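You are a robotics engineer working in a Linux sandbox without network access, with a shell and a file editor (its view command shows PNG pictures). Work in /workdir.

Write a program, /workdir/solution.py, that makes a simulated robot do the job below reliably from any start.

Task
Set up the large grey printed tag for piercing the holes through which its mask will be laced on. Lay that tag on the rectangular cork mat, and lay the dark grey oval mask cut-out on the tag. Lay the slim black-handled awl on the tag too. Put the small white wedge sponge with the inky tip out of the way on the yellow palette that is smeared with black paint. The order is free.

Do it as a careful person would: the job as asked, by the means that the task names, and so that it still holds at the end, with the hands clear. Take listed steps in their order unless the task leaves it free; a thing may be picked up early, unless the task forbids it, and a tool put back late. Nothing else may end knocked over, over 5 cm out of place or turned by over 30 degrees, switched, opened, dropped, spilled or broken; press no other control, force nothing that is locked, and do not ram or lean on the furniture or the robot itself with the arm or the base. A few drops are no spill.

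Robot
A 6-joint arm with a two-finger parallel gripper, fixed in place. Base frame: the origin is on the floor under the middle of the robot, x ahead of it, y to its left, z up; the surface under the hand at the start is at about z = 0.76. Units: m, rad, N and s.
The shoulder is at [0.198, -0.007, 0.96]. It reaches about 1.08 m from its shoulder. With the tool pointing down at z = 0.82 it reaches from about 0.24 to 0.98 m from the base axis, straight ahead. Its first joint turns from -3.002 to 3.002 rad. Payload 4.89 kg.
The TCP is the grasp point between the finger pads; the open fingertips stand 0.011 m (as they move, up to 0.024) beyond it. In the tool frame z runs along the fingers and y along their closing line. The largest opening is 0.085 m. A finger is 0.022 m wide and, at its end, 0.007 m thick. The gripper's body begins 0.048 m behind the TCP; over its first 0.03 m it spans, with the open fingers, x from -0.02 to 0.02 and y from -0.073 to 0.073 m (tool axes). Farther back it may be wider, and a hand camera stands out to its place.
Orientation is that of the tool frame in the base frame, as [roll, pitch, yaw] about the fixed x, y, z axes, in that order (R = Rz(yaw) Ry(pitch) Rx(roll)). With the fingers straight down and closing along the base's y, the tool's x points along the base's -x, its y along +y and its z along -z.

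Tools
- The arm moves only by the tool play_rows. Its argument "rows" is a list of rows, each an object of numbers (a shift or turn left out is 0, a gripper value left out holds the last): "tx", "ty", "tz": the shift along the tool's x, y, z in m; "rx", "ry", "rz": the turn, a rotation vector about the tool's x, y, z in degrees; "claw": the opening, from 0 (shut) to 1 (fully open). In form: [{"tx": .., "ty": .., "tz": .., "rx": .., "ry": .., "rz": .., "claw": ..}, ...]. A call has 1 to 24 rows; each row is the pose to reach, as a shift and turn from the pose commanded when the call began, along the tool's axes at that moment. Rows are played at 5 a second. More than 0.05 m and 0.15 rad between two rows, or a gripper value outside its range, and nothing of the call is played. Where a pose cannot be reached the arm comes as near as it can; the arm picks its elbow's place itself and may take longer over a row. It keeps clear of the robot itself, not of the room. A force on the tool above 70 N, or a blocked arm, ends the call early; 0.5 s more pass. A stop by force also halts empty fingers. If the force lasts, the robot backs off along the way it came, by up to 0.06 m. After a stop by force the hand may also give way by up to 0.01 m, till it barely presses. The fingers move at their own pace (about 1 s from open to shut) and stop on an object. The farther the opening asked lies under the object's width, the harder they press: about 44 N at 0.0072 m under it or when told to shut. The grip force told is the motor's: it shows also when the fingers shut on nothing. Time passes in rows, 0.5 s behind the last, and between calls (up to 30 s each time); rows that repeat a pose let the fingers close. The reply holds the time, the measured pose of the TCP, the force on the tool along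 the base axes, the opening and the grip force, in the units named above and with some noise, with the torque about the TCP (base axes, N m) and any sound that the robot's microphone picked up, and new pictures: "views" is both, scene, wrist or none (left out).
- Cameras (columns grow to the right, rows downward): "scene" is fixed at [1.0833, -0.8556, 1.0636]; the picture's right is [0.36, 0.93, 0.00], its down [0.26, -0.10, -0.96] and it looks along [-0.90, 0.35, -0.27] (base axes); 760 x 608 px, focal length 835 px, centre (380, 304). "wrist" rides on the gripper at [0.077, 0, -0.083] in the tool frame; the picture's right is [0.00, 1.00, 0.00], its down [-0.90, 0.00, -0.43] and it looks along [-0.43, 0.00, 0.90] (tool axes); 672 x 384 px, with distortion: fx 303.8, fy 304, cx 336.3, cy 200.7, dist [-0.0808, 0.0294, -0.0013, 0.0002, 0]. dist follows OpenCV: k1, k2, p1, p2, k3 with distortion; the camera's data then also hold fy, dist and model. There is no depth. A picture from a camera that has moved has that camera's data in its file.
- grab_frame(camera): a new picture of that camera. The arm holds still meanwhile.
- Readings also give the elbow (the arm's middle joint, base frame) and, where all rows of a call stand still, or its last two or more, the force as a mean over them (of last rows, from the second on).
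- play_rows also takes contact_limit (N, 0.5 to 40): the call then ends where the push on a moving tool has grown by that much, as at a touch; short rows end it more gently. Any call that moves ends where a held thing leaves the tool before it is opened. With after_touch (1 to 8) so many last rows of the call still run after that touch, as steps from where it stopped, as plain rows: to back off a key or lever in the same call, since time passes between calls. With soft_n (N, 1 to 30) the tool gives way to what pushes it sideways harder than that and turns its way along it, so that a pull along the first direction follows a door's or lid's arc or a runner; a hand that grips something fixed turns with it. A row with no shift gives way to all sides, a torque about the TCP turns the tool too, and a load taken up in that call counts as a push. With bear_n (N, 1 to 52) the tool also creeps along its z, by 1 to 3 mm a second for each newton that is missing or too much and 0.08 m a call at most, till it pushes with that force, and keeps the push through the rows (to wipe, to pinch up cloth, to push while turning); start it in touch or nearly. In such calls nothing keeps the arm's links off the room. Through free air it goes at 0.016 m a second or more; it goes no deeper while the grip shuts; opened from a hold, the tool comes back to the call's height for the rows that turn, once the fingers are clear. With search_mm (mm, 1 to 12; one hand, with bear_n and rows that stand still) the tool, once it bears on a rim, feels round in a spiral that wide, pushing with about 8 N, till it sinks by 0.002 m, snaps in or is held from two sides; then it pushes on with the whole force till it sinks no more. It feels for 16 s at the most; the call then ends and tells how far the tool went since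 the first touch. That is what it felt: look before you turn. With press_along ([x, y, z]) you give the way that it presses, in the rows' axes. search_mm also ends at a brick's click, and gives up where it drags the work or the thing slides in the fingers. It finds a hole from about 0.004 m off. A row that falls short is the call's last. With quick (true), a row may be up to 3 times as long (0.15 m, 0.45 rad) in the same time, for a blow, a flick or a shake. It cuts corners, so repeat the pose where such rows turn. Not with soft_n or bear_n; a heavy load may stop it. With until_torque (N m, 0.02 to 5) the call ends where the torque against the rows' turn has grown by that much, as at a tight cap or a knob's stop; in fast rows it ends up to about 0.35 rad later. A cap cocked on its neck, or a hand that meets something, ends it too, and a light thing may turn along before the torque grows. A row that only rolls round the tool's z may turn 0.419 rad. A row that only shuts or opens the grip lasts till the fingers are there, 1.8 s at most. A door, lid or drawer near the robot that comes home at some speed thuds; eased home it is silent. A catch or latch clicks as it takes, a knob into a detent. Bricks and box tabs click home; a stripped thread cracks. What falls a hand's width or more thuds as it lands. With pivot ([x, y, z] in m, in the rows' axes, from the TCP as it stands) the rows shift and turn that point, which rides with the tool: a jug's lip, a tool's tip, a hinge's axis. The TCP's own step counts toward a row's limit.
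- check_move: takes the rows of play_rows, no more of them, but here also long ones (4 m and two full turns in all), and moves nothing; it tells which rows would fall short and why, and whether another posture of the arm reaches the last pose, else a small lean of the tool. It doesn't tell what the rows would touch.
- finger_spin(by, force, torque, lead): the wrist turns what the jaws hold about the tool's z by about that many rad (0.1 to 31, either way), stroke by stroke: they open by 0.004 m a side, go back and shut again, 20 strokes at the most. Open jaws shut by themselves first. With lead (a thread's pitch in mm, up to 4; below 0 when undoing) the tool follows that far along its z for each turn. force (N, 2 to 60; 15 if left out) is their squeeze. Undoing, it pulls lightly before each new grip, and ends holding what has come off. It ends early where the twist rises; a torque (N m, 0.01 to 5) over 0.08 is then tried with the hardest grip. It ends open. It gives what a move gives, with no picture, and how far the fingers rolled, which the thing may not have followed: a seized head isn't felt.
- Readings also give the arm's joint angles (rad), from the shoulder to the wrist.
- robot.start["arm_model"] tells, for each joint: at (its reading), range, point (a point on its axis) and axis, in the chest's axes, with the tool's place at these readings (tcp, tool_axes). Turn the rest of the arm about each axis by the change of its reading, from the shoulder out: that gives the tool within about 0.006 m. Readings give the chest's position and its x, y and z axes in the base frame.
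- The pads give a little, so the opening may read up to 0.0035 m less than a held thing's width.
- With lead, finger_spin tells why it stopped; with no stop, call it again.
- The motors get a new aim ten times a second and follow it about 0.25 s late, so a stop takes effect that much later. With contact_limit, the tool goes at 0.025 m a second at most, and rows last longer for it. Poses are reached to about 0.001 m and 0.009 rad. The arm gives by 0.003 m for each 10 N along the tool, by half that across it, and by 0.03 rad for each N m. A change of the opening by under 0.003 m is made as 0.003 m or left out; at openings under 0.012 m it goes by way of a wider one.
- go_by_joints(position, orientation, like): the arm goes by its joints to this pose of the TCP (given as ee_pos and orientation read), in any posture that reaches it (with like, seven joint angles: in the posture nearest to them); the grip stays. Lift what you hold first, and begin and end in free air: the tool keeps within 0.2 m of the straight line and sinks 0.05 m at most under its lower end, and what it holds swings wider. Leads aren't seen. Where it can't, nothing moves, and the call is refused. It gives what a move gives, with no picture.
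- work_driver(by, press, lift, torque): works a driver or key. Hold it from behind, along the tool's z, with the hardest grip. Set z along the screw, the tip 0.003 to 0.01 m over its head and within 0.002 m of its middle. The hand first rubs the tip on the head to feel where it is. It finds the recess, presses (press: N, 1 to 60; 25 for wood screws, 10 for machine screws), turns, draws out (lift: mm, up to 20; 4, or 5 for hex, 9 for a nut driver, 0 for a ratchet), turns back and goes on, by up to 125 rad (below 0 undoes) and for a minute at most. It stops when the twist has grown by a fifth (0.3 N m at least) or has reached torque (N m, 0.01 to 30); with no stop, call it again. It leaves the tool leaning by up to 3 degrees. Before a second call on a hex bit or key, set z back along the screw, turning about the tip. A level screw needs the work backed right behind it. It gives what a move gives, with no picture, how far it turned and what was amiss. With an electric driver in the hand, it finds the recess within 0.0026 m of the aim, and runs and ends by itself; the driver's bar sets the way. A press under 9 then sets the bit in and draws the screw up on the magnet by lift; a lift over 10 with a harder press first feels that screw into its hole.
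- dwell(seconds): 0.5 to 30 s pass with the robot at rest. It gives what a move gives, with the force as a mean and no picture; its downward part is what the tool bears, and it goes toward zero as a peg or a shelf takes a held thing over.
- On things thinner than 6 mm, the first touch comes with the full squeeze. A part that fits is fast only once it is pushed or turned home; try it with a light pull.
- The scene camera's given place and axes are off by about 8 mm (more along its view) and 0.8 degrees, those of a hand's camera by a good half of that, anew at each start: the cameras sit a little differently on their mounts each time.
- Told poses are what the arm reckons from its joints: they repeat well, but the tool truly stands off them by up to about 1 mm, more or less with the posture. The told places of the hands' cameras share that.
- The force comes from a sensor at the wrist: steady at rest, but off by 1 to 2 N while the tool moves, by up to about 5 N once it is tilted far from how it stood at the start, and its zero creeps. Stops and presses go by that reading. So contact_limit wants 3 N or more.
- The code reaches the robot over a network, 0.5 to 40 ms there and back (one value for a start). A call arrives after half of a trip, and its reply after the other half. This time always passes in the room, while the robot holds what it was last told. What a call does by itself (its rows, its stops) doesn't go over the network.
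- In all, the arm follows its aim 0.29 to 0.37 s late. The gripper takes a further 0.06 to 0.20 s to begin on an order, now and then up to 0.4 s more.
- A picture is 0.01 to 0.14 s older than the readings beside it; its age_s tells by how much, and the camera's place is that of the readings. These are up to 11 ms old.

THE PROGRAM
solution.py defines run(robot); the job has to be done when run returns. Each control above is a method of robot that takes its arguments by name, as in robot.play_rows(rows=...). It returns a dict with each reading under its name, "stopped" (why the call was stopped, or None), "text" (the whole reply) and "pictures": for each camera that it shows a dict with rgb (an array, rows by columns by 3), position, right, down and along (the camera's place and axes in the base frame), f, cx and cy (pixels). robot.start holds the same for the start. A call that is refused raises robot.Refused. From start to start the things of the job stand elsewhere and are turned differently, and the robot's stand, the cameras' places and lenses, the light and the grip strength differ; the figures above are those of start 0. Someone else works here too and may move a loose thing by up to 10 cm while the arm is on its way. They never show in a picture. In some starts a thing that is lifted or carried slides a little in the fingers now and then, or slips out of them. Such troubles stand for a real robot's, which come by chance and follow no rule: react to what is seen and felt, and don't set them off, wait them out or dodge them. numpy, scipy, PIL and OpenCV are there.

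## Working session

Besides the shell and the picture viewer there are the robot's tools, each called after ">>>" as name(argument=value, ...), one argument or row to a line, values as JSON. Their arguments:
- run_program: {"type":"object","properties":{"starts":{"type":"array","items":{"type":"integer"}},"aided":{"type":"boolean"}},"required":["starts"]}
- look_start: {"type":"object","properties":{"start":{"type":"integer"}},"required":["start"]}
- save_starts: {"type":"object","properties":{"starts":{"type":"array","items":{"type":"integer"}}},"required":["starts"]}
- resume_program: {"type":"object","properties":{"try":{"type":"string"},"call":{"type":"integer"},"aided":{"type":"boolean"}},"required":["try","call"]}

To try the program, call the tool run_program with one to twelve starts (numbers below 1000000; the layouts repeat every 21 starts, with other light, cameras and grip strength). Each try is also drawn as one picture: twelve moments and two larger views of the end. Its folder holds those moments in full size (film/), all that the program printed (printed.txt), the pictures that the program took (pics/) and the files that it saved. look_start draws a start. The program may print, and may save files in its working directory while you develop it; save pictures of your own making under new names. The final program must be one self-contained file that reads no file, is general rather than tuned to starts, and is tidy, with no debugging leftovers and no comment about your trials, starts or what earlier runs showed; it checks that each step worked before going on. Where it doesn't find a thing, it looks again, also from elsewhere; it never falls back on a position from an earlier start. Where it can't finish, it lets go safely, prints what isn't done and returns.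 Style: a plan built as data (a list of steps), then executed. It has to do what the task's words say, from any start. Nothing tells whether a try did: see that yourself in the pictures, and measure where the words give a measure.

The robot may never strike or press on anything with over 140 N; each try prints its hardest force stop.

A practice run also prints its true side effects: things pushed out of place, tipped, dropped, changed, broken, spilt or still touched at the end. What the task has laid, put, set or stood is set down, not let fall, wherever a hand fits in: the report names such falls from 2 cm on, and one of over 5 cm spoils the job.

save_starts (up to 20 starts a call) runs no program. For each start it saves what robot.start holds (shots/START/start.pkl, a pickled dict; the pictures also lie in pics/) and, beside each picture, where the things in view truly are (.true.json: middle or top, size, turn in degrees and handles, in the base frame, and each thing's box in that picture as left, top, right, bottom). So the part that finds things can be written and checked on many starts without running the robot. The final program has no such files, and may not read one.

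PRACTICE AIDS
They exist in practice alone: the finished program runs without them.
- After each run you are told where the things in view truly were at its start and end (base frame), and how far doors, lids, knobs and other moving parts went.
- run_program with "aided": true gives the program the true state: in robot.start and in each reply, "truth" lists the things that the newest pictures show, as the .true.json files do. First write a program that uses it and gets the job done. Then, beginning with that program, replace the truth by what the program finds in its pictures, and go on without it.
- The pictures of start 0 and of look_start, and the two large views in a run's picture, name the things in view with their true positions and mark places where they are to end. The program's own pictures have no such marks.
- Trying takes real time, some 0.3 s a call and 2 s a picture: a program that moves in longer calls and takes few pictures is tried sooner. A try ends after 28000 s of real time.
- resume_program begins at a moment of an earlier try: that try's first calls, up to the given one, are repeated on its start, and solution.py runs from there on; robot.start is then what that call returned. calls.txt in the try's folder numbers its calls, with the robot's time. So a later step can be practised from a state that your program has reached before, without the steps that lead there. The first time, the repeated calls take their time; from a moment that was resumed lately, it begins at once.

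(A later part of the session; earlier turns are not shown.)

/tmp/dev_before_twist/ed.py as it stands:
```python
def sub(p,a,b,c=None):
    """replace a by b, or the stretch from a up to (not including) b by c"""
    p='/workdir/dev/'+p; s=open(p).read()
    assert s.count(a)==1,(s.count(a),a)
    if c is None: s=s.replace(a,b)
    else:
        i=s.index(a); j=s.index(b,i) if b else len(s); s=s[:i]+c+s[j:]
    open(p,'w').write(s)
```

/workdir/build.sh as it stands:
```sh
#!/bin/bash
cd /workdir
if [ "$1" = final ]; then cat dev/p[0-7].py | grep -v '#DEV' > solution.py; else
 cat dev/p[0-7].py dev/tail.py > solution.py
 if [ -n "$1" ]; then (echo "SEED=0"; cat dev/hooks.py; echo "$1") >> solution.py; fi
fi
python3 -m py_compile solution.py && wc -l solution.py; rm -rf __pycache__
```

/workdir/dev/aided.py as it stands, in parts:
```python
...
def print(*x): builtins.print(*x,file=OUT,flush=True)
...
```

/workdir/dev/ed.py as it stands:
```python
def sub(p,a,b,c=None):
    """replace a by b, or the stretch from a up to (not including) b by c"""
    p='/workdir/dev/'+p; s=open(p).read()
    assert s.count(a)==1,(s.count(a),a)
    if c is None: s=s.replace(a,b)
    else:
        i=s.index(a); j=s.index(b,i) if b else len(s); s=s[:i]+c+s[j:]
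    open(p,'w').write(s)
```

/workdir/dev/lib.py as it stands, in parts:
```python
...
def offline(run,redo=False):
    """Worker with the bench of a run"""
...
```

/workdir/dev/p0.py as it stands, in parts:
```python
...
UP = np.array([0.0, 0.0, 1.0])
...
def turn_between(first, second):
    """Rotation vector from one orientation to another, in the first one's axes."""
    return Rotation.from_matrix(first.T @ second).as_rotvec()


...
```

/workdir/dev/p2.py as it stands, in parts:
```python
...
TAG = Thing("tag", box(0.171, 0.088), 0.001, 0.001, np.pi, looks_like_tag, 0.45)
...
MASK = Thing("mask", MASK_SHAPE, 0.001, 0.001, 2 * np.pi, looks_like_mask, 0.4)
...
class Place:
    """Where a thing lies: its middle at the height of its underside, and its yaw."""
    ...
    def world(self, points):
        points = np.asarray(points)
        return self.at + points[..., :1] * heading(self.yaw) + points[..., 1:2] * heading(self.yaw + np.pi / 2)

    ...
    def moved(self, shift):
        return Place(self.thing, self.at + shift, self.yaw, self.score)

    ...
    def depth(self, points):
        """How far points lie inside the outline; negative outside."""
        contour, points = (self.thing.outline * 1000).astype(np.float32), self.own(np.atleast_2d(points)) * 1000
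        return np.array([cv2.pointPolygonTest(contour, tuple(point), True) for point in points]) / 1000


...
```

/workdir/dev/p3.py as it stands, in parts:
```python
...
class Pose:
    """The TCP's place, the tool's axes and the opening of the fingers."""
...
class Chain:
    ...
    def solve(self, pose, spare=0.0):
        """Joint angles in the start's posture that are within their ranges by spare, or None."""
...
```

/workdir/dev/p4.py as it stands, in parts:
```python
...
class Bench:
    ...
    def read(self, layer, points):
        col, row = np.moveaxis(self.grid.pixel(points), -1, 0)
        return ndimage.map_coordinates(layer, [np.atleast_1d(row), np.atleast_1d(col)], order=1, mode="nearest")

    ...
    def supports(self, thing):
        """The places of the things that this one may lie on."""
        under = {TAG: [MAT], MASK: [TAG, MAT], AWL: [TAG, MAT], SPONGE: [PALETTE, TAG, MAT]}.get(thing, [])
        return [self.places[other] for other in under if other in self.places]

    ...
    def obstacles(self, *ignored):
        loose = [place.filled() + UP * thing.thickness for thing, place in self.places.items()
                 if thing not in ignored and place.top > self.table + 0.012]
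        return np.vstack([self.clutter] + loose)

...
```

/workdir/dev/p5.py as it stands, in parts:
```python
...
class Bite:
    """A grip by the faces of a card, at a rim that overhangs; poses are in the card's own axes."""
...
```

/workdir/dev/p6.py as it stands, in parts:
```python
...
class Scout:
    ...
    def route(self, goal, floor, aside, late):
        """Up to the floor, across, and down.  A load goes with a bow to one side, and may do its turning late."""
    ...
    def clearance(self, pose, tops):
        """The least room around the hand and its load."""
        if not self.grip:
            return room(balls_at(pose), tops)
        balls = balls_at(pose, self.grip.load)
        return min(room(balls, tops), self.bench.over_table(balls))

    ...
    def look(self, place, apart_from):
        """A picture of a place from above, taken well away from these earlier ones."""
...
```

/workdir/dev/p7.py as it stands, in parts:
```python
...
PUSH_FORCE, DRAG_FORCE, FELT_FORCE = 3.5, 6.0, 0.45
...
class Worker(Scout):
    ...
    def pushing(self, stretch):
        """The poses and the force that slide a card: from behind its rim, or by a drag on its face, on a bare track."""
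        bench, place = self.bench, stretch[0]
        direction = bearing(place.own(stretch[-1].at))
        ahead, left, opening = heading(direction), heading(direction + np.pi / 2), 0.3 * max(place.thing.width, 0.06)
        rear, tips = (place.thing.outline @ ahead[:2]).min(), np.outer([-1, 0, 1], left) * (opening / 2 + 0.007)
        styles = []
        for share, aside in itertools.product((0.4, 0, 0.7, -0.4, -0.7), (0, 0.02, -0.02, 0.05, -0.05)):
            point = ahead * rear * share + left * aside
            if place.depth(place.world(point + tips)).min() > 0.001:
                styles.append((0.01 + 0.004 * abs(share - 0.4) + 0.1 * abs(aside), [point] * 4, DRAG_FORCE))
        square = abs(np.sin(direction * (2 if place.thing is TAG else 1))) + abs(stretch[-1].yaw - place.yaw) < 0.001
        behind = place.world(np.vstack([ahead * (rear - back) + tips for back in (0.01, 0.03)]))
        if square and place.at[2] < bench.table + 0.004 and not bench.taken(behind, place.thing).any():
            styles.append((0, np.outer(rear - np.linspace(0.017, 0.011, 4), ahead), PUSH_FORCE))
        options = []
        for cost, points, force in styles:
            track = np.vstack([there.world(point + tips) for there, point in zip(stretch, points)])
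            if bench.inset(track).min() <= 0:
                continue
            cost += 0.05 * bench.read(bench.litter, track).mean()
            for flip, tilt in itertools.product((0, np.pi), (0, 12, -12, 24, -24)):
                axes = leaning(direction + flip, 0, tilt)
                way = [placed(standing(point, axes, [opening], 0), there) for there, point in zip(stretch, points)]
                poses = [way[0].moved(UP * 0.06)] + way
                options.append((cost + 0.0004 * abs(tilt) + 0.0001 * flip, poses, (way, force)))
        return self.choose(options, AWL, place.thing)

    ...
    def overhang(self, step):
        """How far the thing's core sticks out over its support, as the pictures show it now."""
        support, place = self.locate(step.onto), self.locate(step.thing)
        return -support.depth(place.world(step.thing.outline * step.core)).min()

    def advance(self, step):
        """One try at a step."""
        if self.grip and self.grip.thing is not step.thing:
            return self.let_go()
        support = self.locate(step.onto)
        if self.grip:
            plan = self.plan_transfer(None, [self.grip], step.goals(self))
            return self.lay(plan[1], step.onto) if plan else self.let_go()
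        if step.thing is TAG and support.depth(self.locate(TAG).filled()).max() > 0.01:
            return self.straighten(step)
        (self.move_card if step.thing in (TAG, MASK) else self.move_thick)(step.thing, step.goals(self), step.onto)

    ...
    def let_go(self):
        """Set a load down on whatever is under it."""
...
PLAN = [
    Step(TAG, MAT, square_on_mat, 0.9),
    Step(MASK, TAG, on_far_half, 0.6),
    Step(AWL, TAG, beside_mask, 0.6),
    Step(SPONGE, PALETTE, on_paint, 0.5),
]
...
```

```bash
cd /workdir; python3 - <<'E'
exec(open('/workdir/dev/ed.py').read())
sub('p7.py','''        styles = []
        for share, aside in itertools.product((0.4, 0, 0.7, -0.4, -0.7), (0, 0.02, -0.02, 0.05, -0.05)):
            point = ahead * rear * share + left * aside
            if place.depth(place.world(point + tips)).min() > 0.001:
                styles.append((0.01 + 0.004 * abs(share - 0.4) + 0.1 * abs(aside), [point] * 4, DRAG_FORCE))
''','''        styles, under = [], [other for other in bench.supports(place.thing) if other.depth(place.outline).max() > 0]
        for share, aside in itertools.product((0.4, 0, 0.7, -0.4, -0.7), (0, 0.02, -0.02, 0.05, -0.05)):
            point = ahead * rear * share + left * aside
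            touched = place.world(point + tips)
            if place.depth(touched).min() > 0.001:
                pinning = max([0] + [other.depth(touched).max() + 0.1 for other in under])
                cost = 0.01 + 0.004 * abs(share - 0.4) + 0.1 * abs(aside) + 0.5 * pinning
                styles.append((cost, [point] * 4, DRAG_FORCE))
''')
sub('p7.py','''        """The poses and the force that slide a card: from behind its rim, or by a drag on its face, on a bare track."""
''','''        """The poses and the force that slide a card: from behind its rim, or by a drag on its face, on a bare track.

        A card that leans on something is pressed well away from it, so as not to take that along.
        """
''')
sub('p7.py','''        """One try at a step."""
        if self.grip and self.grip.thing is not step.thing:
            return self.let_go()
''','''        """One try at a step, or at putting its support right again if that has shifted."""
        if self.grip and self.grip.thing is not step.thing:
            return self.let_go()
        for earlier in PLAN:
            if earlier.thing is step.onto and not self.grip and self.overhang(earlier) > 0.01:
                return self.advance(earlier)
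''')
E
python3 dev/slides.py normal | tr '|' '\n' | awk '{print $2,$3,$NF}' | sort | uniq -c; ./build.sh "DROP={'mask':(0.65,1.0)}"
```

```text
      1    
     20 cost 1.0 3.5
1889 solution.py
```

>>> run_program(
  starts=[263,268,269,270,271],
  aided=true,
)

```text
start 263: the program ran to its end; ended at 3006 s after 788 calls; force stops 0; side effects: none; picture: runs/065_start263/film.png
truly, at the start (base frame, m): printed tag middle [0.526, -0.552, 0.761], turned -137.0 degrees; cork piercing mat top [0.771, -0.65, 0.768], turned -135.0 degrees; mask cut-out middle [0.53, -0.7, 0.804], turned -135.0 degrees; awl middle [0.287, -0.574, 0.767], turned -116.0 degrees; wedge sponge middle [0.336, -0.623, 0.767]; paint palette middle [0.406, -0.796, 0.765], turned -135.0 degrees; ink roller middle [0.147, -0.682, 0.77], turned -135.0 degrees; rubber roller middle [0.179, -0.714, 0.777], turned to -0.0 degrees (shut 0.0, open 360.0); coffee mug middle [0.329, -0.747, 0.81], turned -127.0 degrees; computer mouse middle [0.212, -0.796, 0.773], turned -135.0 degrees; plastic cup middle [0.289, -0.856, 0.797], turned -135.0 degrees; plastic spatula middle [0.345, -0.801, 0.764], turned -135.0 degrees; short eyelash yarn middle [0.433, -0.664, 0.761]; plastic card middle [0.398, -0.823, 0.767], turned -135.0 degrees; rinse jar middle [0.351, -0.894, 0.813], turned -135.0 degrees; long eyelash yarn middle [0.444, -0.768, 0.761]
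truly, at the end (base frame, m): printed tag middle [0.77, -0.653, 0.769], turned -45.0 degrees; cork piercing mat top [0.768, -0.651, 0.768], turned -135.0 degrees; mask cut-out middle [0.787, -0.662, 0.77], turned -74.0 degrees; awl middle [0.743, -0.639, 0.776], turned -135.0 degrees; wedge sponge middle [0.4, -0.788, 0.775]; paint palette middle [0.406, -0.796, 0.765], turned -135.0 degrees; lid middle [0.754, -0.49, 0.818], turned 15.0 degrees; cork piercing mat middle [0.768, -0.651, 0.764], turned -135.0 degrees; punch lever middle [0.656, -0.769, 0.826], turned to -0.0 degrees (shut 0.0, open 24.0); medium jar middle [0.754, -0.49, 0.79], turned 15.0 degrees; punch pin middle [0.62, -0.733, 0.787], slid to -0.0 (shut 0.0, open 0.006); lever punch middle [0.649, -0.762, 0.782], turned -135.0 degrees; brick stencil middle [0.704, -0.48, 0.76], its own corners [[0.704, -0.405, 0.76], [0.653, -0.426, 0.76], [0.704, -0.554, 0.76], [0.755, -0.533, 0.76]], 100% lying open; shallow paint pot middle [0.751, -0.441, 0.768], turned -135.0 degrees; thread spool middle [0.529, -0.698, 0.782], turned -135.0 degrees; small glue bottle middle [0.745, -0.403, 0.768], turned -66.0 degrees
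truly, parts that move: rubber roller turns from 0 (shut) to 360 (open) degrees: -0 at the start, -0 to -0 on the way, -0 at the end; binder clip handle turns from 0 (shut) to 32 (open) degrees: -0 at the start, -0 to -0 on the way, -0 at the end; punch lever turns from 0 (shut) to 24 (open) degrees: -0 at the start, -0 to -0 on the way, -0 at the end; punch pin slides from 0 (shut) to 6 (open) mm: -0 at the start, -0 to -0 on the way, -0 at the end
Setback while trying to lay the mask on the tag: test: the held thing left the tool
Setback while trying to lay the mask on the tag: the fingers cannot get under the mask
Setback while trying to lay the mask on the tag: the fingers cannot get under the mask
Setback while trying to lay the mask on the tag: the fingers cannot get under the mask
Setback while trying to lay the sponge on the palette: the sponge has been moved

start 268: the program ran to its end; ended at 431 s after 153 calls; force stops 0; side effects: none; picture: runs/065_start268/film.png
truly, at the start (base frame, m): printed tag middle [0.49, -0.446, 0.761], turned -137.0 degrees; cork piercing mat top [0.735, -0.544, 0.768], turned -135.0 degrees; mask cut-out middle [0.495, -0.594, 0.804], turned -135.0 degrees; awl middle [0.207, -0.419, 0.767], turned -146.0 degrees; wedge sponge middle [0.301, -0.517, 0.767]; paint palette middle [0.371, -0.69, 0.765], turned -135.0 degrees; ink roller middle [0.112, -0.576, 0.77], turned -135.0 degrees; rubber roller middle [0.144, -0.608, 0.777], turned to -0.0 degrees (shut 0.0, open 360.0); computer mouse middle [0.176, -0.69, 0.773], turned -135.0 degrees; coffee mug middle [0.293, -0.641, 0.81], turned -127.0 degrees; plastic cup middle [0.253, -0.75, 0.797], turned -135.0 degrees; plastic spatula middle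 [0.309, -0.695, 0.764], turned -135.0 degrees; marker pen middle [0.041, -0.832, 0.769], turned 35.0 degrees; short eyelash yarn middle [0.398, -0.558, 0.761]; brown paint bottle middle [-0.177, -0.46, 0.599], turned -45.0 degrees; cyan paint bottle middle [-0.115, -0.526, 0.567], turned 39.0 degrees
truly, at the end (base frame, m): printed tag middle [0.739, -0.551, 0.769], turned -48.0 degrees; cork piercing mat top [0.737, -0.545, 0.768], turned -135.0 degrees; mask cut-out middle [0.711, -0.56, 0.77], turned -60.0 degrees; awl middle [0.753, -0.582, 0.776], turned -138.0 degrees; wedge sponge middle [0.366, -0.682, 0.775]; paint palette middle [0.371, -0.69, 0.765], turned -135.0 degrees; lid middle [0.718, -0.384, 0.818], turned 15.0 degrees; cork piercing mat middle [0.737, -0.545, 0.764], turned -135.0 degrees; medium jar middle [0.718, -0.384, 0.79], turned 15.0 degrees; punch lever middle [0.62, -0.663, 0.826], turned to -0.0 degrees (shut 0.0, open 24.0); brick stencil middle [0.668, -0.374, 0.76], its own corners [[0.668, -0.299, 0.76], [0.617, -0.32, 0.76], [0.669, -0.448, 0.76], [0.72, -0.427, 0.76]], 100% lying open; shallow paint pot middle [0.716, -0.335, 0.768], turned -135.0 degrees; punch pin middle [0.585, -0.627, 0.787], slid to -0.0 (shut 0.0, open 0.006); small glue bottle middle [0.709, -0.297, 0.768], turned -66.0 degrees; lever punch middle [0.614, -0.656, 0.782], turned -135.0 degrees; elastic offcut middle [0.678, -0.296, 0.761]
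truly, parts that move: rubber roller turns from 0 (shut) to 360 (open) degrees: -0 at the start, -0 to -0 on the way, -0 at the end; punch lever turns from 0 (shut) to 24 (open) degrees: -0 at the start, -0 to -0 on the way, -0 at the end; binder clip handle turns from 0 (shut) to 32 (open) degrees: -0 at the start, -0 to -0 on the way, -0 at the end; punch pin slides from 0 (shut) to 6 (open) mm: -0 at the start, -0 to -0 on the way, -0 at the end
Setback while trying to lay the mask on the tag: test: the held thing left the tool

start 269: the program ran to its end; ended at 870 s after 329 calls; force stops 0; side effects: none; picture: runs/065_start269/film.png
truly, at the start (base frame, m): printed tag middle [0.42, -0.517, 0.761], turned -137.0 degrees; cork piercing mat top [0.665, -0.615, 0.768], turned -135.0 degrees; mask cut-out middle [0.424, -0.665, 0.804], turned -135.0 degrees; awl middle [0.205, -0.512, 0.767], turned 134.0 degrees; wedge sponge middle [0.23, -0.588, 0.767]; paint palette middle [0.3, -0.761, 0.765], turned -135.0 degrees; painted sheet middle [0.537, -0.284, 0.76], its own corners [[0.517, -0.165, 0.76], [0.418, -0.264, 0.76], [0.558, -0.404, 0.761], [0.657, -0.305, 0.76]], 100% lying open; leaf stencil middle [0.52, -0.366, 0.761], its own corners [[0.53, -0.233, 0.761], [0.413, -0.285, 0.761], [0.509, -0.499, 0.76], [0.626, -0.447, 0.761]], 100% lying open; elastic offcut middle [0.607, -0.367, 0.761]; small glue bottle middle [0.639, -0.368, 0.768], turned -66.0 degrees; lid middle [0.648, -0.454, 0.818], turned 15.0 degrees; shallow paint pot middle [0.645, -0.405, 0.768], turned -135.0 degrees; brick stencil middle [0.598, -0.444, 0.76], its own corners [[0.597, -0.37, 0.76], [0.546, -0.391, 0.76], [0.598, -0.519, 0.76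], [0.649, -0.498, 0.76]], 100% lying open; medium jar middle [0.648, -0.454, 0.79], turned 15.0 degrees; gel plate middle [0.735, -0.212, 0.766], turned -135.0 degrees; rubber stamp middle [0.778, -0.071, 0.799], turned -45.0 degrees
truly, at the end (base frame, m): printed tag middle [0.666, -0.62, 0.769], turned -43.0 degrees; cork piercing mat top [0.665, -0.616, 0.768], turned -135.0 degrees; mask cut-out middle [0.668, -0.635, 0.77], turned 157.0 degrees; awl middle [0.649, -0.59, 0.776], turned 47.0 degrees; wedge sponge middle [0.301, -0.752, 0.775]; paint palette middle [0.3, -0.761, 0.765], turned -135.0 degrees; punch lever middle [0.549, -0.733, 0.826], turned to -0.0 degrees (shut 0.0, open 24.0); cork piercing mat middle [0.665, -0.616, 0.764], turned -135.0 degrees; punch pin middle [0.514, -0.698, 0.787], slid to -0.0 (shut 0.0, open 0.006); lever punch middle [0.543, -0.727, 0.782], turned -135.0 degrees; lid middle [0.648, -0.454, 0.818], turned 15.0 degrees; thread spool middle [0.422, -0.662, 0.782], turned -135.0 degrees; medium jar middle [0.648, -0.454, 0.79], turned 15.0 degrees; brick stencil middle [0.597, -0.445, 0.76], its own corners [[0.598, -0.371, 0.76], [0.546, -0.391, 0.76], [0.597, -0.519, 0.76], [0.648, -0.499, 0.76]], 100% lying open; shallow paint pot middle [0.645, -0.405, 0.768], turned -135.0 degrees; black lacing cord middle [0.456, -0.874, 0.761]
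truly, parts that move: rubber roller turns from 0 (shut) to 360 (open) degrees: -0 at the start, -0 to -0 on the way, -0 at the end; punch pin slides from 0 (shut) to 6 (open) mm: -0 at the start, -0 to -0 on the way, -0 at the end; punch lever turns from 0 (shut) to 24 (open) degrees: -0 at the start, -0 to -0 on the way, -0 at the end; binder clip handle turns from 0 (shut) to 32 (open) degrees: -0 at the start, -0 to -0 on the way, -0 at the end
Setback while trying to lay the mask on the tag: test: the held thing left the tool
Setback while trying to lay the mask on the tag: the fingers cannot get under the mask

start 270: the program ran to its end; ended at 858 s after 278 calls; force stops 0; side effects: none; picture: runs/065_start270/film.png
truly, at the start (base frame, m): printed tag middle [0.455, -0.482, 0.761], turned -137.0 degrees; cork piercing mat top [0.7, -0.58, 0.768], turned -135.0 degrees; mask cut-out middle [0.46, -0.629, 0.804], turned -135.0 degrees; awl middle [0.192, -0.471, 0.767], turned 87.0 degrees; wedge sponge middle [0.265, -0.553, 0.767]; paint palette middle [0.336, -0.725, 0.765], turned -135.0 degrees; painted sheet middle [0.573, -0.249, 0.76], its own corners [[0.552, -0.129, 0.76], [0.453, -0.228, 0.76], [0.593, -0.368, 0.761], [0.692, -0.269, 0.76]], 100% lying open; leaf stencil middle [0.555, -0.331, 0.761], its own corners [[0.565, -0.197, 0.761], [0.448, -0.25, 0.761], [0.545, -0.464, 0.76], [0.661, -0.412, 0.761]], 100% lying open; elastic offcut middle [0.642, -0.332, 0.761]; small glue bottle middle [0.674, -0.332, 0.768], turned -66.0 degrees; gel plate middle [0.771, -0.177, 0.766], turned -135.0 degrees; shallow paint pot middle [0.68, -0.37, 0.768], turned -135.0 degrees; lid middle [0.683, -0.419, 0.818],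 turned 15.0 degrees; rubber stamp middle [0.813, -0.035, 0.799], turned -45.0 degrees; brick stencil middle [0.633, -0.409, 0.76], its own corners [[0.633, -0.335, 0.76], [0.582, -0.355, 0.76], [0.633, -0.483, 0.76], [0.684, -0.463, 0.76]], 100% lying open; medium jar middle [0.683, -0.419, 0.79], turned 15.0 degrees
truly, at the end (base frame, m): printed tag middle [0.659, -0.602, 0.769], turned -48.0 degrees; cork piercing mat top [0.671, -0.597, 0.768], turned -134.0 degrees; mask cut-out middle [0.709, -0.595, 0.77], turned 135.0 degrees; awl middle [0.647, -0.573, 0.776], turned 43.0 degrees; wedge sponge middle [0.329, -0.715, 0.775]; paint palette middle [0.336, -0.725, 0.765], turned -135.0 degrees; punch lever middle [0.585, -0.698, 0.826], turned to -0.0 degrees (shut 0.0, open 24.0); cork piercing mat middle [0.671, -0.597, 0.764], turned -134.0 degrees; punch pin middle [0.55, -0.662, 0.787], slid to -0.0 (shut 0.0, open 0.006); lever punch middle [0.579, -0.691, 0.782], turned -135.0 degrees; lid middle [0.683, -0.419, 0.818], turned 15.0 degrees; medium jar middle [0.683, -0.419, 0.79], turned 15.0 degrees; thread spool middle [0.458, -0.627, 0.782], turned -135.0 degrees; brick stencil middle [0.633, -0.409, 0.76], its own corners [[0.633, -0.335, 0.76], [0.582, -0.355, 0.76], [0.633, -0.483, 0.76], [0.684, -0.463, 0.76]], 100% lying open; shallow paint pot middle [0.68, -0.37, 0.768], turned -135.0 degrees; small glue bottle middle [0.674, -0.332, 0.768], turned -66.0 degrees
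truly, parts that move: rubber roller turns from 0 (shut) to 360 (open) degrees: -0 at the start, -0 to -0 on the way, -0 at the end; punch pin slides from 0 (shut) to 6 (open) mm: -0 at the start, -0 to -0 on the way, -0 at the end; punch lever turns from 0 (shut) to 24 (open) degrees: -0 at the start, -0 to -0 on the way, -0 at the end; binder clip handle turns from 0 (shut) to 32 (open) degrees: -0 at the start, -0 to -0 on the way, -0 at the end
Setback while trying to lay the mask on the tag: test: the held thing left the tool
Setback while trying to lay the mask on the tag: the tag has been moved
Setback while trying to lay the mask on the tag: there is no free way for the hand
Setback while trying to lay the mask on the tag: there is no free way for the hand
Setback while trying to lay the mask on the tag: there is no free way for the hand
Setback while trying to lay the mask on the tag: there is no free way for the hand
Setback while trying to lay the mask on the tag: there is no free way for the hand
Setback while trying to lay the mask on the tag: there is no free way for the hand
Setback while trying to lay the mask on the tag: there is no free way for the hand
Not done: lay the mask on the tag (there is no free way for the hand).

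start 271: the program ran to its end; ended at 427 s after 152 calls; force stops 0; side effects: none; picture: runs/065_start271/film.png
truly, at the start (base frame, m): printed tag middle [0.42, -0.517, 0.761], turned -137.0 degrees; cork piercing mat top [0.665, -0.615, 0.768], turned -135.0 degrees; mask cut-out middle [0.424, -0.665, 0.804], turned -135.0 degrees; awl middle [0.226, -0.472, 0.767], turned 124.0 degrees; wedge sponge middle [0.23, -0.588, 0.767]; paint palette middle [0.3, -0.761, 0.765], turned -135.0 degrees; rubber roller middle [0.073, -0.679, 0.777], turned to -0.0 degrees (shut 0.0, open 360.0); ink roller middle [0.041, -0.647, 0.77], turned -135.0 degrees; coffee mug middle [0.223, -0.712, 0.81], turned -127.0 degrees; computer mouse middle [0.106, -0.76, 0.773], turned -135.0 degrees; plastic cup middle [0.183, -0.821, 0.797], turned -135.0 degrees; plastic spatula middle [0.238, -0.765, 0.764], turned -135.0 degrees; short eyelash yarn middle [0.327, -0.628, 0.761]; cord offcut middle [0.339, -0.701, 0.761]; rinse jar middle [0.245, -0.859, 0.813], turned -135.0 degrees; plastic card middle [0.292, -0.788, 0.767], turned -135.0 degrees
truly, at the end (base frame, m): printed tag middle [0.667, -0.62, 0.769], turned -43.0 degrees; cork piercing mat top [0.665, -0.615, 0.768], turned -135.0 degrees; mask cut-out middle [0.619, -0.63, 0.77], turned 166.0 degrees; awl middle [0.69, -0.628, 0.776], turned 47.0 degrees; wedge sponge middle [0.301, -0.751, 0.775]; paint palette middle [0.3, -0.761, 0.765], turned -135.0 degrees; punch lever middle [0.55, -0.733, 0.826], turned to -0.0 degrees (shut 0.0, open 24.0); punch pin middle [0.514, -0.698, 0.787], slid to -0.0 (shut 0.0, open 0.006); cork piercing mat middle [0.665, -0.615, 0.764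], turned -135.0 degrees; lever punch middle [0.543, -0.727, 0.782], turned -135.0 degrees; lid middle [0.648, -0.454, 0.818], turned 15.0 degrees; thread spool middle [0.422, -0.662, 0.782], turned -135.0 degrees; medium jar middle [0.648, -0.454, 0.79], turned 15.0 degrees; brick stencil middle [0.598, -0.444, 0.76], its own corners [[0.597, -0.37, 0.76], [0.546, -0.391, 0.76], [0.598, -0.519, 0.76], [0.649, -0.498, 0.76]], 100% lying open; shallow paint pot middle [0.645, -0.405, 0.768], turned -135.0 degrees; black lacing cord middle [0.456, -0.873, 0.761]
truly, parts that move: rubber roller turns from 0 (shut) to 360 (open) degrees: -0 at the start, -0 to -0 on the way, -0 at the end; punch pin slides from 0 (shut) to 6 (open) mm: -0 at the start, -0 to -0 on the way, -0 at the end; punch lever turns from 0 (shut) to 24 (open) degrees: -0 at the start, -0 to -0 on the way, -0 at the end; binder clip handle turns from 0 (shut) to 32 (open) degrees: -0 at the start, -0 to -0 on the way, -0 at the end
Setback while trying to lay the mask on the tag: test: the held thing left the tool
```

```bash
cd /workdir; cp final_057.py.bak solution.py; for n in 263 269 270; do echo "#### $n"; sed -n '/== lay the mask/,/== lay the awl/p' runs/065_start$n/out.txt | grep -v "pic \|push F\|survey\|confirm\|spot"  | cut -c1-130 | head -48; done
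```

```text
#### 263
== lay the mask on the tag  t=248.2
plan mask room 0.0140 cost 0.0137 bite 315 0 1 lay 15
took mask 0.0008 22.8
TEST drop at 0.70
travel [ 0.755 -0.667  0.85 ] late 1.0 lift 0.00 aside 0.04 room 0.023
TROUBLE test: the held thing left the tool
     [moved call 109] mask cut-out [ 0.53  -0.7    0.804] -> [ 0.689 -0.64   0.767] -92.0 11
slide cost 4.2 effort 3.0 extra 1.00 to [ 0.375 -0.384] twist 0 stretches 4 F 6.0
slide cost 4.2 effort 3.0 extra 1.00 to [ 0.375 -0.384] twist 0 stretches 4 F 6.0
slide cost 4.2 effort 3.0 extra 1.00 to [ 0.375 -0.384] twist 0 stretches 4 F 6.0
slide cost 4.1 effort 3.0 extra 1.00 to [ 0.375 -0.384] twist 0 stretches 4 F 6.0
slide cost 4.1 effort 3.0 extra 1.00 to [ 0.375 -0.384] twist 0 stretches 4 F 6.0
slide cost 4.2 effort 3.0 extra 1.00 to [ 0.375 -0.384] twist 0 stretches 4 F 6.0
slide cost 4.2 effort 3.0 extra 1.00 to [ 0.375 -0.384] twist 0 stretches 4 F 6.0
slide cost 4.1 effort 3.9 extra 0.00 to [ 0.285 -0.454] twist -40 stretches 4 F 6.0
plan awl room 0.0140 cost 0.0095 grip cost 0.0000
took awl 0.0137 29.7
     [moved call 234] awl [ 0.287 -0.574  0.767] -> [ 0.287 -0.574  0.795] -115.0 9
hold: end 0.048 [0.0, 0.10000000149011612, 0.10000000149011612, 0.10000000149011612, 0.10000000149011612, 0.20000000298023224, 0.4
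travel [ 0.232 -0.595  0.81 ] late 1.0 lift 0.00 aside -0.02 room 0.022
over awl 0.0137 29.9
touch dz 0.0004 [-0.2, -0.2, 0.1]
     [moved call 242] awl [ 0.287 -0.574  0.795] -> [ 0.223 -0.6    0.767] -150.0 9
slide cost 4.1 effort 3.9 extra 0.00 to [ 0.285 -0.454] twist -40 stretches 4 F 6.0
slide cost 4.1 effort 3.9 extra 0.00 to [ 0.285 -0.454] twist -40 stretches 4 F 6.0
slide cost 4.1 effort 3.8 extra 0.00 to [ 0.309 -0.434] twist -40 stretches 4 F 6.0
slide cost 4.1 effort 3.9 extra 0.00 to [ 0.285 -0.454] twist -40 stretches 4 F 6.0
TROUBLE the fingers cannot get under the mask
     [moved call 311] mask cut-out [ 0.689 -0.64   0.767] -> [ 0.685 -0.639  0.766] -86.0 11
slide cost 4.1 effort 3.9 extra 0.00 to [ 0.285 -0.454] twist -40 stretches 4 F 6.0
slide cost 4.1 effort 3.9 extra 0.00 to [ 0.285 -0.454] twist -40 stretches 4 F 6.0
slide cost 4.0 effort 3.9 extra 0.00 to [ 0.285 -0.454] twist -40 stretches 4 F 6.0
slide cost 4.0 effort 3.9 extra 0.00 to [ 0.285 -0.454] twist -40 stretches 4 F 6.0
slide cost 4.0 effort 3.9 extra 0.00 to [ 0.285 -0.454] twist -40 stretches 4 F 6.0
slide cost 4.1 effort 3.8 extra 0.00 to [ 0.309 -0.434] twist -40 stretches 4 F 6.0
slide cost 4.1 effort 3.9 extra 0.00 to [ 0.285 -0.454] twist -40 stretches 4 F 6.0
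slide cost 4.1 effort 3.8 extra 0.00 to [ 0.309 -0.434] twist -40 stretches 4 F 6.0
slide cost 4.1 effort 3.8 extra 0.00 to [ 0.309 -0.434] twist -40 stretches 4 F 6.0
slide cost 4.1 effort 3.8 extra 0.00 to [ 0.309 -0.434] twist -40 stretches 4 F 6.0
slide cost 4.2 effort 3.8 extra 0.00 to [ 0.309 -0.434] twist -40 stretches 4 F 6.0
slide cost 4.1 effort 3.8 extra 0.00 to [ 0.309 -0.434] twist -40 stretches 4 F 6.0
TROUBLE the fingers cannot get under the mask
slide cost 4.3 effort 3.8 extra 0.00 to [ 0.315 -0.43 ] twist -40 stretches 4 F 6.0
     [moved call 538] mask cut-out [ 0.685 -0.639  0.766] -> [ 0.668 -0.63   0.765] -84.0 8
slide cost 3.8 effort 3.7 extra 0.00 to [ 0.309 -0.434] twist -40 stretches 4 F 6.0
slide cost 3.8 effort 3.7 extra 0.00 to [ 0.309 -0.434] twist -40 stretches 4 F 6.0
slide cost 3.8 effort 3.7 extra 0.00 to [ 0.309 -0.434] twist -40 stretches 4 F 6.0
slide cost 3.8 effort 3.7 extra 0.00 to [ 0.309 -0.434] twist -40 stretches 4 F 6.0
#### 269
== lay the mask on the tag  t=244.9
plan mask room 0.0113 cost 0.0127 bite 315 0 -1 lay -133
took mask 0.0008 13.2
TEST drop at 0.74
travel [ 0.695 -0.608  0.85 ] late 1.0 lift 0.02 aside 0.08 room 0.025
TROUBLE test: the held thing left the tool
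     [moved call 108] mask cut-out [ 0.424 -0.665  0.804] -> [ 0.595 -0.547  0.761] 179.0 0
slide cost 6.7 effort 2.8 extra 2.00 to [ 0.316 -0.319] twist 0 stretches 4 F 6.0
     [moved call 123] mask cut-out [ 0.595 -0.547  0.761] -> [ 0.524 -0.59   0.761] 178.0 0
slide cost 3.8 effort 2.7 extra 1.00 to [ 0.316 -0.319] twist 0 stretches 3 F 6.0
     [moved call 138] mask cut-out [ 0.524 -0.59   0.761] -> [ 0.44  -0.529  0.761] 179.0 0
slide cost 2.2 effort 2.2 extra 0.00 to [ 0.316 -0.319] twist 0 stretches 2 F 6.0
     [moved call 153] mask cut-out [ 0.44  -0.529  0.761] -> [ 0.384 -0.434  0.761] 179.0 0
slide cost 1.7 effort 1.7 extra 0.00 to [ 0.316 -0.319] twist 0 stretches 2 F 6.0
     [moved call 166] mask cut-out [ 0.384 -0.434  0.761] -> [ 0.352 -0.381  0.761] -180.0 0
slide cost 1.4 effort 1.4 extra 0.00 to [ 0.316 -0.319] twist 0 stretches 1 F 6.0
     [moved call 177] mask cut-out [ 0.352 -0.381  0.761] -> [ 0.321 -0.331  0.761] -180.0 0
slide cost 0.1 effort 0.1 extra 0.00 to [ 0.321 -0.316] twist 0 stretches 1 F 3.5
     [moved call 190] mask cut-out [ 0.321 -0.331  0.761] -> [ 0.322 -0.323  0.761] 180.0 0
slide cost 0.1 effort 0.1 extra 0.00 to [ 0.312 -0.322] twist 0 stretches 1 F 6.0
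     [moved call 203] mask cut-out [ 0.322 -0.323  0.761] -> [ 0.314 -0.323  0.761] 180.0 0
slide cost 2.7 effort 1.0 extra 1.65 to [ 0.316 -0.319] twist 0 stretches 2 F 6.0
     [moved call 214] mask cut-out [ 0.314 -0.323  0.761] -> [ 0.314 -0.34   0.761] 180.0 0
slide cost 0.1 effort 0.1 extra 0.00 to [ 0.314 -0.32 ] twist 0 stretches 1 F 3.5
     [moved call 228] mask cut-out [ 0.314 -0.34   0.761] -> [ 0.314 -0.326  0.761] 180.0 0
slide cost 0.0 effort 0.0 extra 0.00 to [ 0.315 -0.321] twist 0 stretches 1 F 3.5
slide cost 0.0 effort 0.0 extra 0.00 to [ 0.315 -0.321] twist 0 stretches 1 F 3.5
slide cost 0.0 effort 0.0 extra 0.00 to [ 0.315 -0.321] twist 0 stretches 1 F 3.5
TROUBLE the fingers cannot get under the mask
plan mask room 0.0140 cost 0.0212 bite 606 -0.016 -1 lay -141
took mask 0.0008 13.2
travel [ 0.686 -0.599  0.847] late 1.0 lift 0.00 aside -0.08 room 0.022
over mask 0.0008 13.9
     [moved call 280] mask cut-out [ 0.314 -0.326  0.761] -> [ 0.67  -0.634  0.814] 145.0 42
touch dz 0.0013 [0.1, -0.2, 1.3]
     [moved call 288] mask cut-out [ 0.67  -0.634  0.814] -> [ 0.668 -0.635  0.77 ] 157.0 0
overhang mask -0.0191
== lay the awl on the tag  t=751.4
== lay the mask on the tag  t=870.2
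overhang mask -0.0196
== lay the awl on the tag  t=870.2
#### 270
== lay the mask on the tag  t=241.5
plan mask room 0.0103 cost 0.0127 bite 315 0 -1 lay -134
took mask 0.0008 32.6
TEST drop at 0.69
travel [ 0.731 -0.572  0.85 ] late 1.0 lift 0.00 aside 0.04 room 0.020
TROUBLE test: the held thing left the tool
     [moved call 109] mask cut-out [ 0.46  -0.629  0.804] -> [ 0.638 -0.551  0.767] 161.0 13
slide cost 7.5 effort 3.0 extra 2.00 to [ 0.347 -0.287] twist 0 stretches 4 F 6.0
     [moved call 124] printed tag [ 0.702 -0.583  0.769] -> [ 0.688 -0.585  0.769] -49.0 0
     [moved call 124] mask cut-out [ 0.638 -0.551  0.767] -> [ 0.621 -0.547  0.765] 158.0 9
slide cost 5.1 effort 2.9 extra 2.00 to [ 0.347 -0.287] twist 0 stretches 4 F 6.0
     [moved call 137] printed tag [ 0.688 -0.585  0.769] -> [ 0.659 -0.602  0.769] -48.0 0
     [moved call 137] cork piercing mat [ 0.7   -0.58   0.768] -> [ 0.671 -0.597  0.768] -134.0 None
     [moved call 137] mask cut-out [ 0.621 -0.547  0.765] -> [ 0.589 -0.565  0.765] 160.0 9
slide cost 4.1 effort 2.8 extra 1.00 to [ 0.347 -0.287] twist 0 stretches 4 F 6.0
     [moved call 150] mask cut-out [ 0.589 -0.565  0.765] -> [ 0.587 -0.564  0.761] 159.0 0
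slide cost 4.0 effort 2.8 extra 1.00 to [ 0.347 -0.287] twist 0 stretches 4 F 6.0
     [moved call 163] mask cut-out [ 0.587 -0.564  0.761] -> [ 0.516 -0.521  0.761] 158.0 0
slide cost 2.9 effort 2.4 extra 0.00 to [ 0.347 -0.287] twist 0 stretches 3 F 6.0
     [moved call 176] mask cut-out [ 0.516 -0.521  0.761] -> [ 0.463 -0.447  0.761] 158.0 0
slide cost 2.0 effort 2.0 extra 0.00 to [ 0.347 -0.287] twist 0 stretches 2 F 6.0
     [moved call 187] mask cut-out [ 0.463 -0.447  0.761] -> [ 0.408 -0.374  0.761] 155.0 0
slide cost 1.5 effort 1.5 extra 0.00 to [ 0.347 -0.287] twist 0 stretches 1 F 6.0
     [moved call 198] mask cut-out [ 0.408 -0.374  0.761] -> [ 0.361 -0.306  0.761] 156.0 0
slide cost 0.2 effort 0.2 extra 0.00 to [ 0.334 -0.293] twist 0 stretches 1 F 6.0
     [moved call 213] mask cut-out [ 0.361 -0.306  0.761] -> [ 0.334 -0.294  0.761] 156.0 0
plan mask room 0.0140 cost 0.0134 bite 246 -0.013 -1 lay -134
took mask 0.0008 32.7
travel [ 0.721 -0.565  0.849] late 1.0 lift 0.00 aside -0.08 room 0.024
over mask 0.0008 33.1
     [moved call 222] mask cut-out [ 0.334 -0.294  0.761] -> [ 0.706 -0.598  0.819] 135.0 42
TROUBLE the tag has been moved
TROUBLE there is no free way for the hand
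TROUBLE there is no free way for the hand
TROUBLE there is no free way for the hand
TROUBLE there is no free way for the hand
TROUBLE there is no free way for the hand
TROUBLE there is no free way for the hand
TROUBLE there is no free way for the hand
== lay the awl on the tag  t=746.4
== lay the mask on the tag  t=857.8
== lay the awl on the tag  t=857.8
```

```bash
cd /workdir; sed -n '/^took mask 0.0008 32.7/,/== lay the awl/p' runs/065_start270/out.txt | cut -c1-130 | head -20; sed -n '219,228p' runs/065_start270/calls.txt | cut -c1-200
cat > /tmp/r.py <<'E'
exec(open('/workdir/dev/lib.py').read())
w,L,V=offline('065_start270'); b=w.bench
l=[l for l in L if l['call']==222][0]
b.places[TAG]=Place(TAG,np.array([0.702,-0.583,0.768]),np.radians(46))
w.grip=Bite(MASK,np.radians(246-246),-0.013,-1)
w.arm.aim=Pose(l['pos'],l['rot'],0).moved(UP*0.02); q=w.arm.chain.solve(w.arm.aim); print('start',w.arm.aim.at,q)
def tr(goal):
    print('goal',goal.at,w.arm.chain.solve(goal),np.linalg.norm(turn_between(w.arm.aim.axes,goal.axes)))
    tops=b.obstacles(MASK); fl=min(goal.at[2],w.arm.aim.at[2])
    for lift in (0,0.06,0.12):
      for late in (1,2.5):
        way=w.route(goal,fl+lift,0,late); print(lift,late,len(way),''.join('.' if w.arm.chain.solve(p) is not None else 'x' for p in way),'%.3f'%min(w.clearance(p,tops) for p in way))
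    raise SystemExit
w.travel=tr
w.look(b.places[TAG],[])
E
python3 /tmp/r.py 2>&1 | tail -12
```

```text
took mask 0.0008 32.7
travel [ 0.721 -0.565  0.849] late 1.0 lift 0.00 aside -0.08 room 0.024
over mask 0.0008 33.1
     [moved call 222] mask cut-out [ 0.334 -0.294  0.761] -> [ 0.706 -0.598  0.819] 135.0 42
  pic 58
confirm tag 0.08
TROUBLE the tag has been moved
TROUBLE there is no free way for the hand
TROUBLE there is no free way for the hand
TROUBLE there is no free way for the hand
TROUBLE there is no free way for the hand
TROUBLE there is no free way for the hand
TROUBLE there is no free way for the hand
TROUBLE there is no free way for the hand
== lay the awl on the tag  t=746.4
219 642.7 s play_rows
220 648.3 s play_rows
221 649.8 s play_rows
222 649.8 s grab_frame
223 651.1 s play_rows
224 662.7 s play_rows
225 673.7 s play_rows
226 684.5 s play_rows
227 695.3 s play_rows
228 707.1 s play_rows
  survey tag 0.86 [ 0.4547 -0.4812  0.7599] 133
  survey mask 0.81 [ 0.4594 -0.6291  0.8019] -45
  survey awl 0.84 [ 0.1915 -0.4812  0.7599] 87
  survey sponge 0.60 [ 0.2595 -0.552   0.7599] -19
start [ 0.7208 -0.5654  0.8694] [-0.65791485  1.26074402  0.41888949  1.52782099  2.39369366  0.20585813]
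goal [ 0.65319466 -0.55482222  0.96788476] [-0.94574355  0.69293665  1.1462341   2.04584084  1.47801388  2.72905489] 2.983920965649026
0 1 25 ..xxxxxxxxxxxxxx......... 0.050
0 2.5 39 .................xxxxxxxxxxxxxx........ 0.050
0.06 1 25 .xxxxxxxxxxxxxxx......... 0.050
0.06 2.5 39 ...............xxxxxxxxxxxxxxxxx....... 0.050
0.12 1 25 .xxxxxxxxxxxxxxxx........ 0.050
0.12 2.5 39 ..............xxxxxxxxxxxxxxxxxx....... 0.050
```

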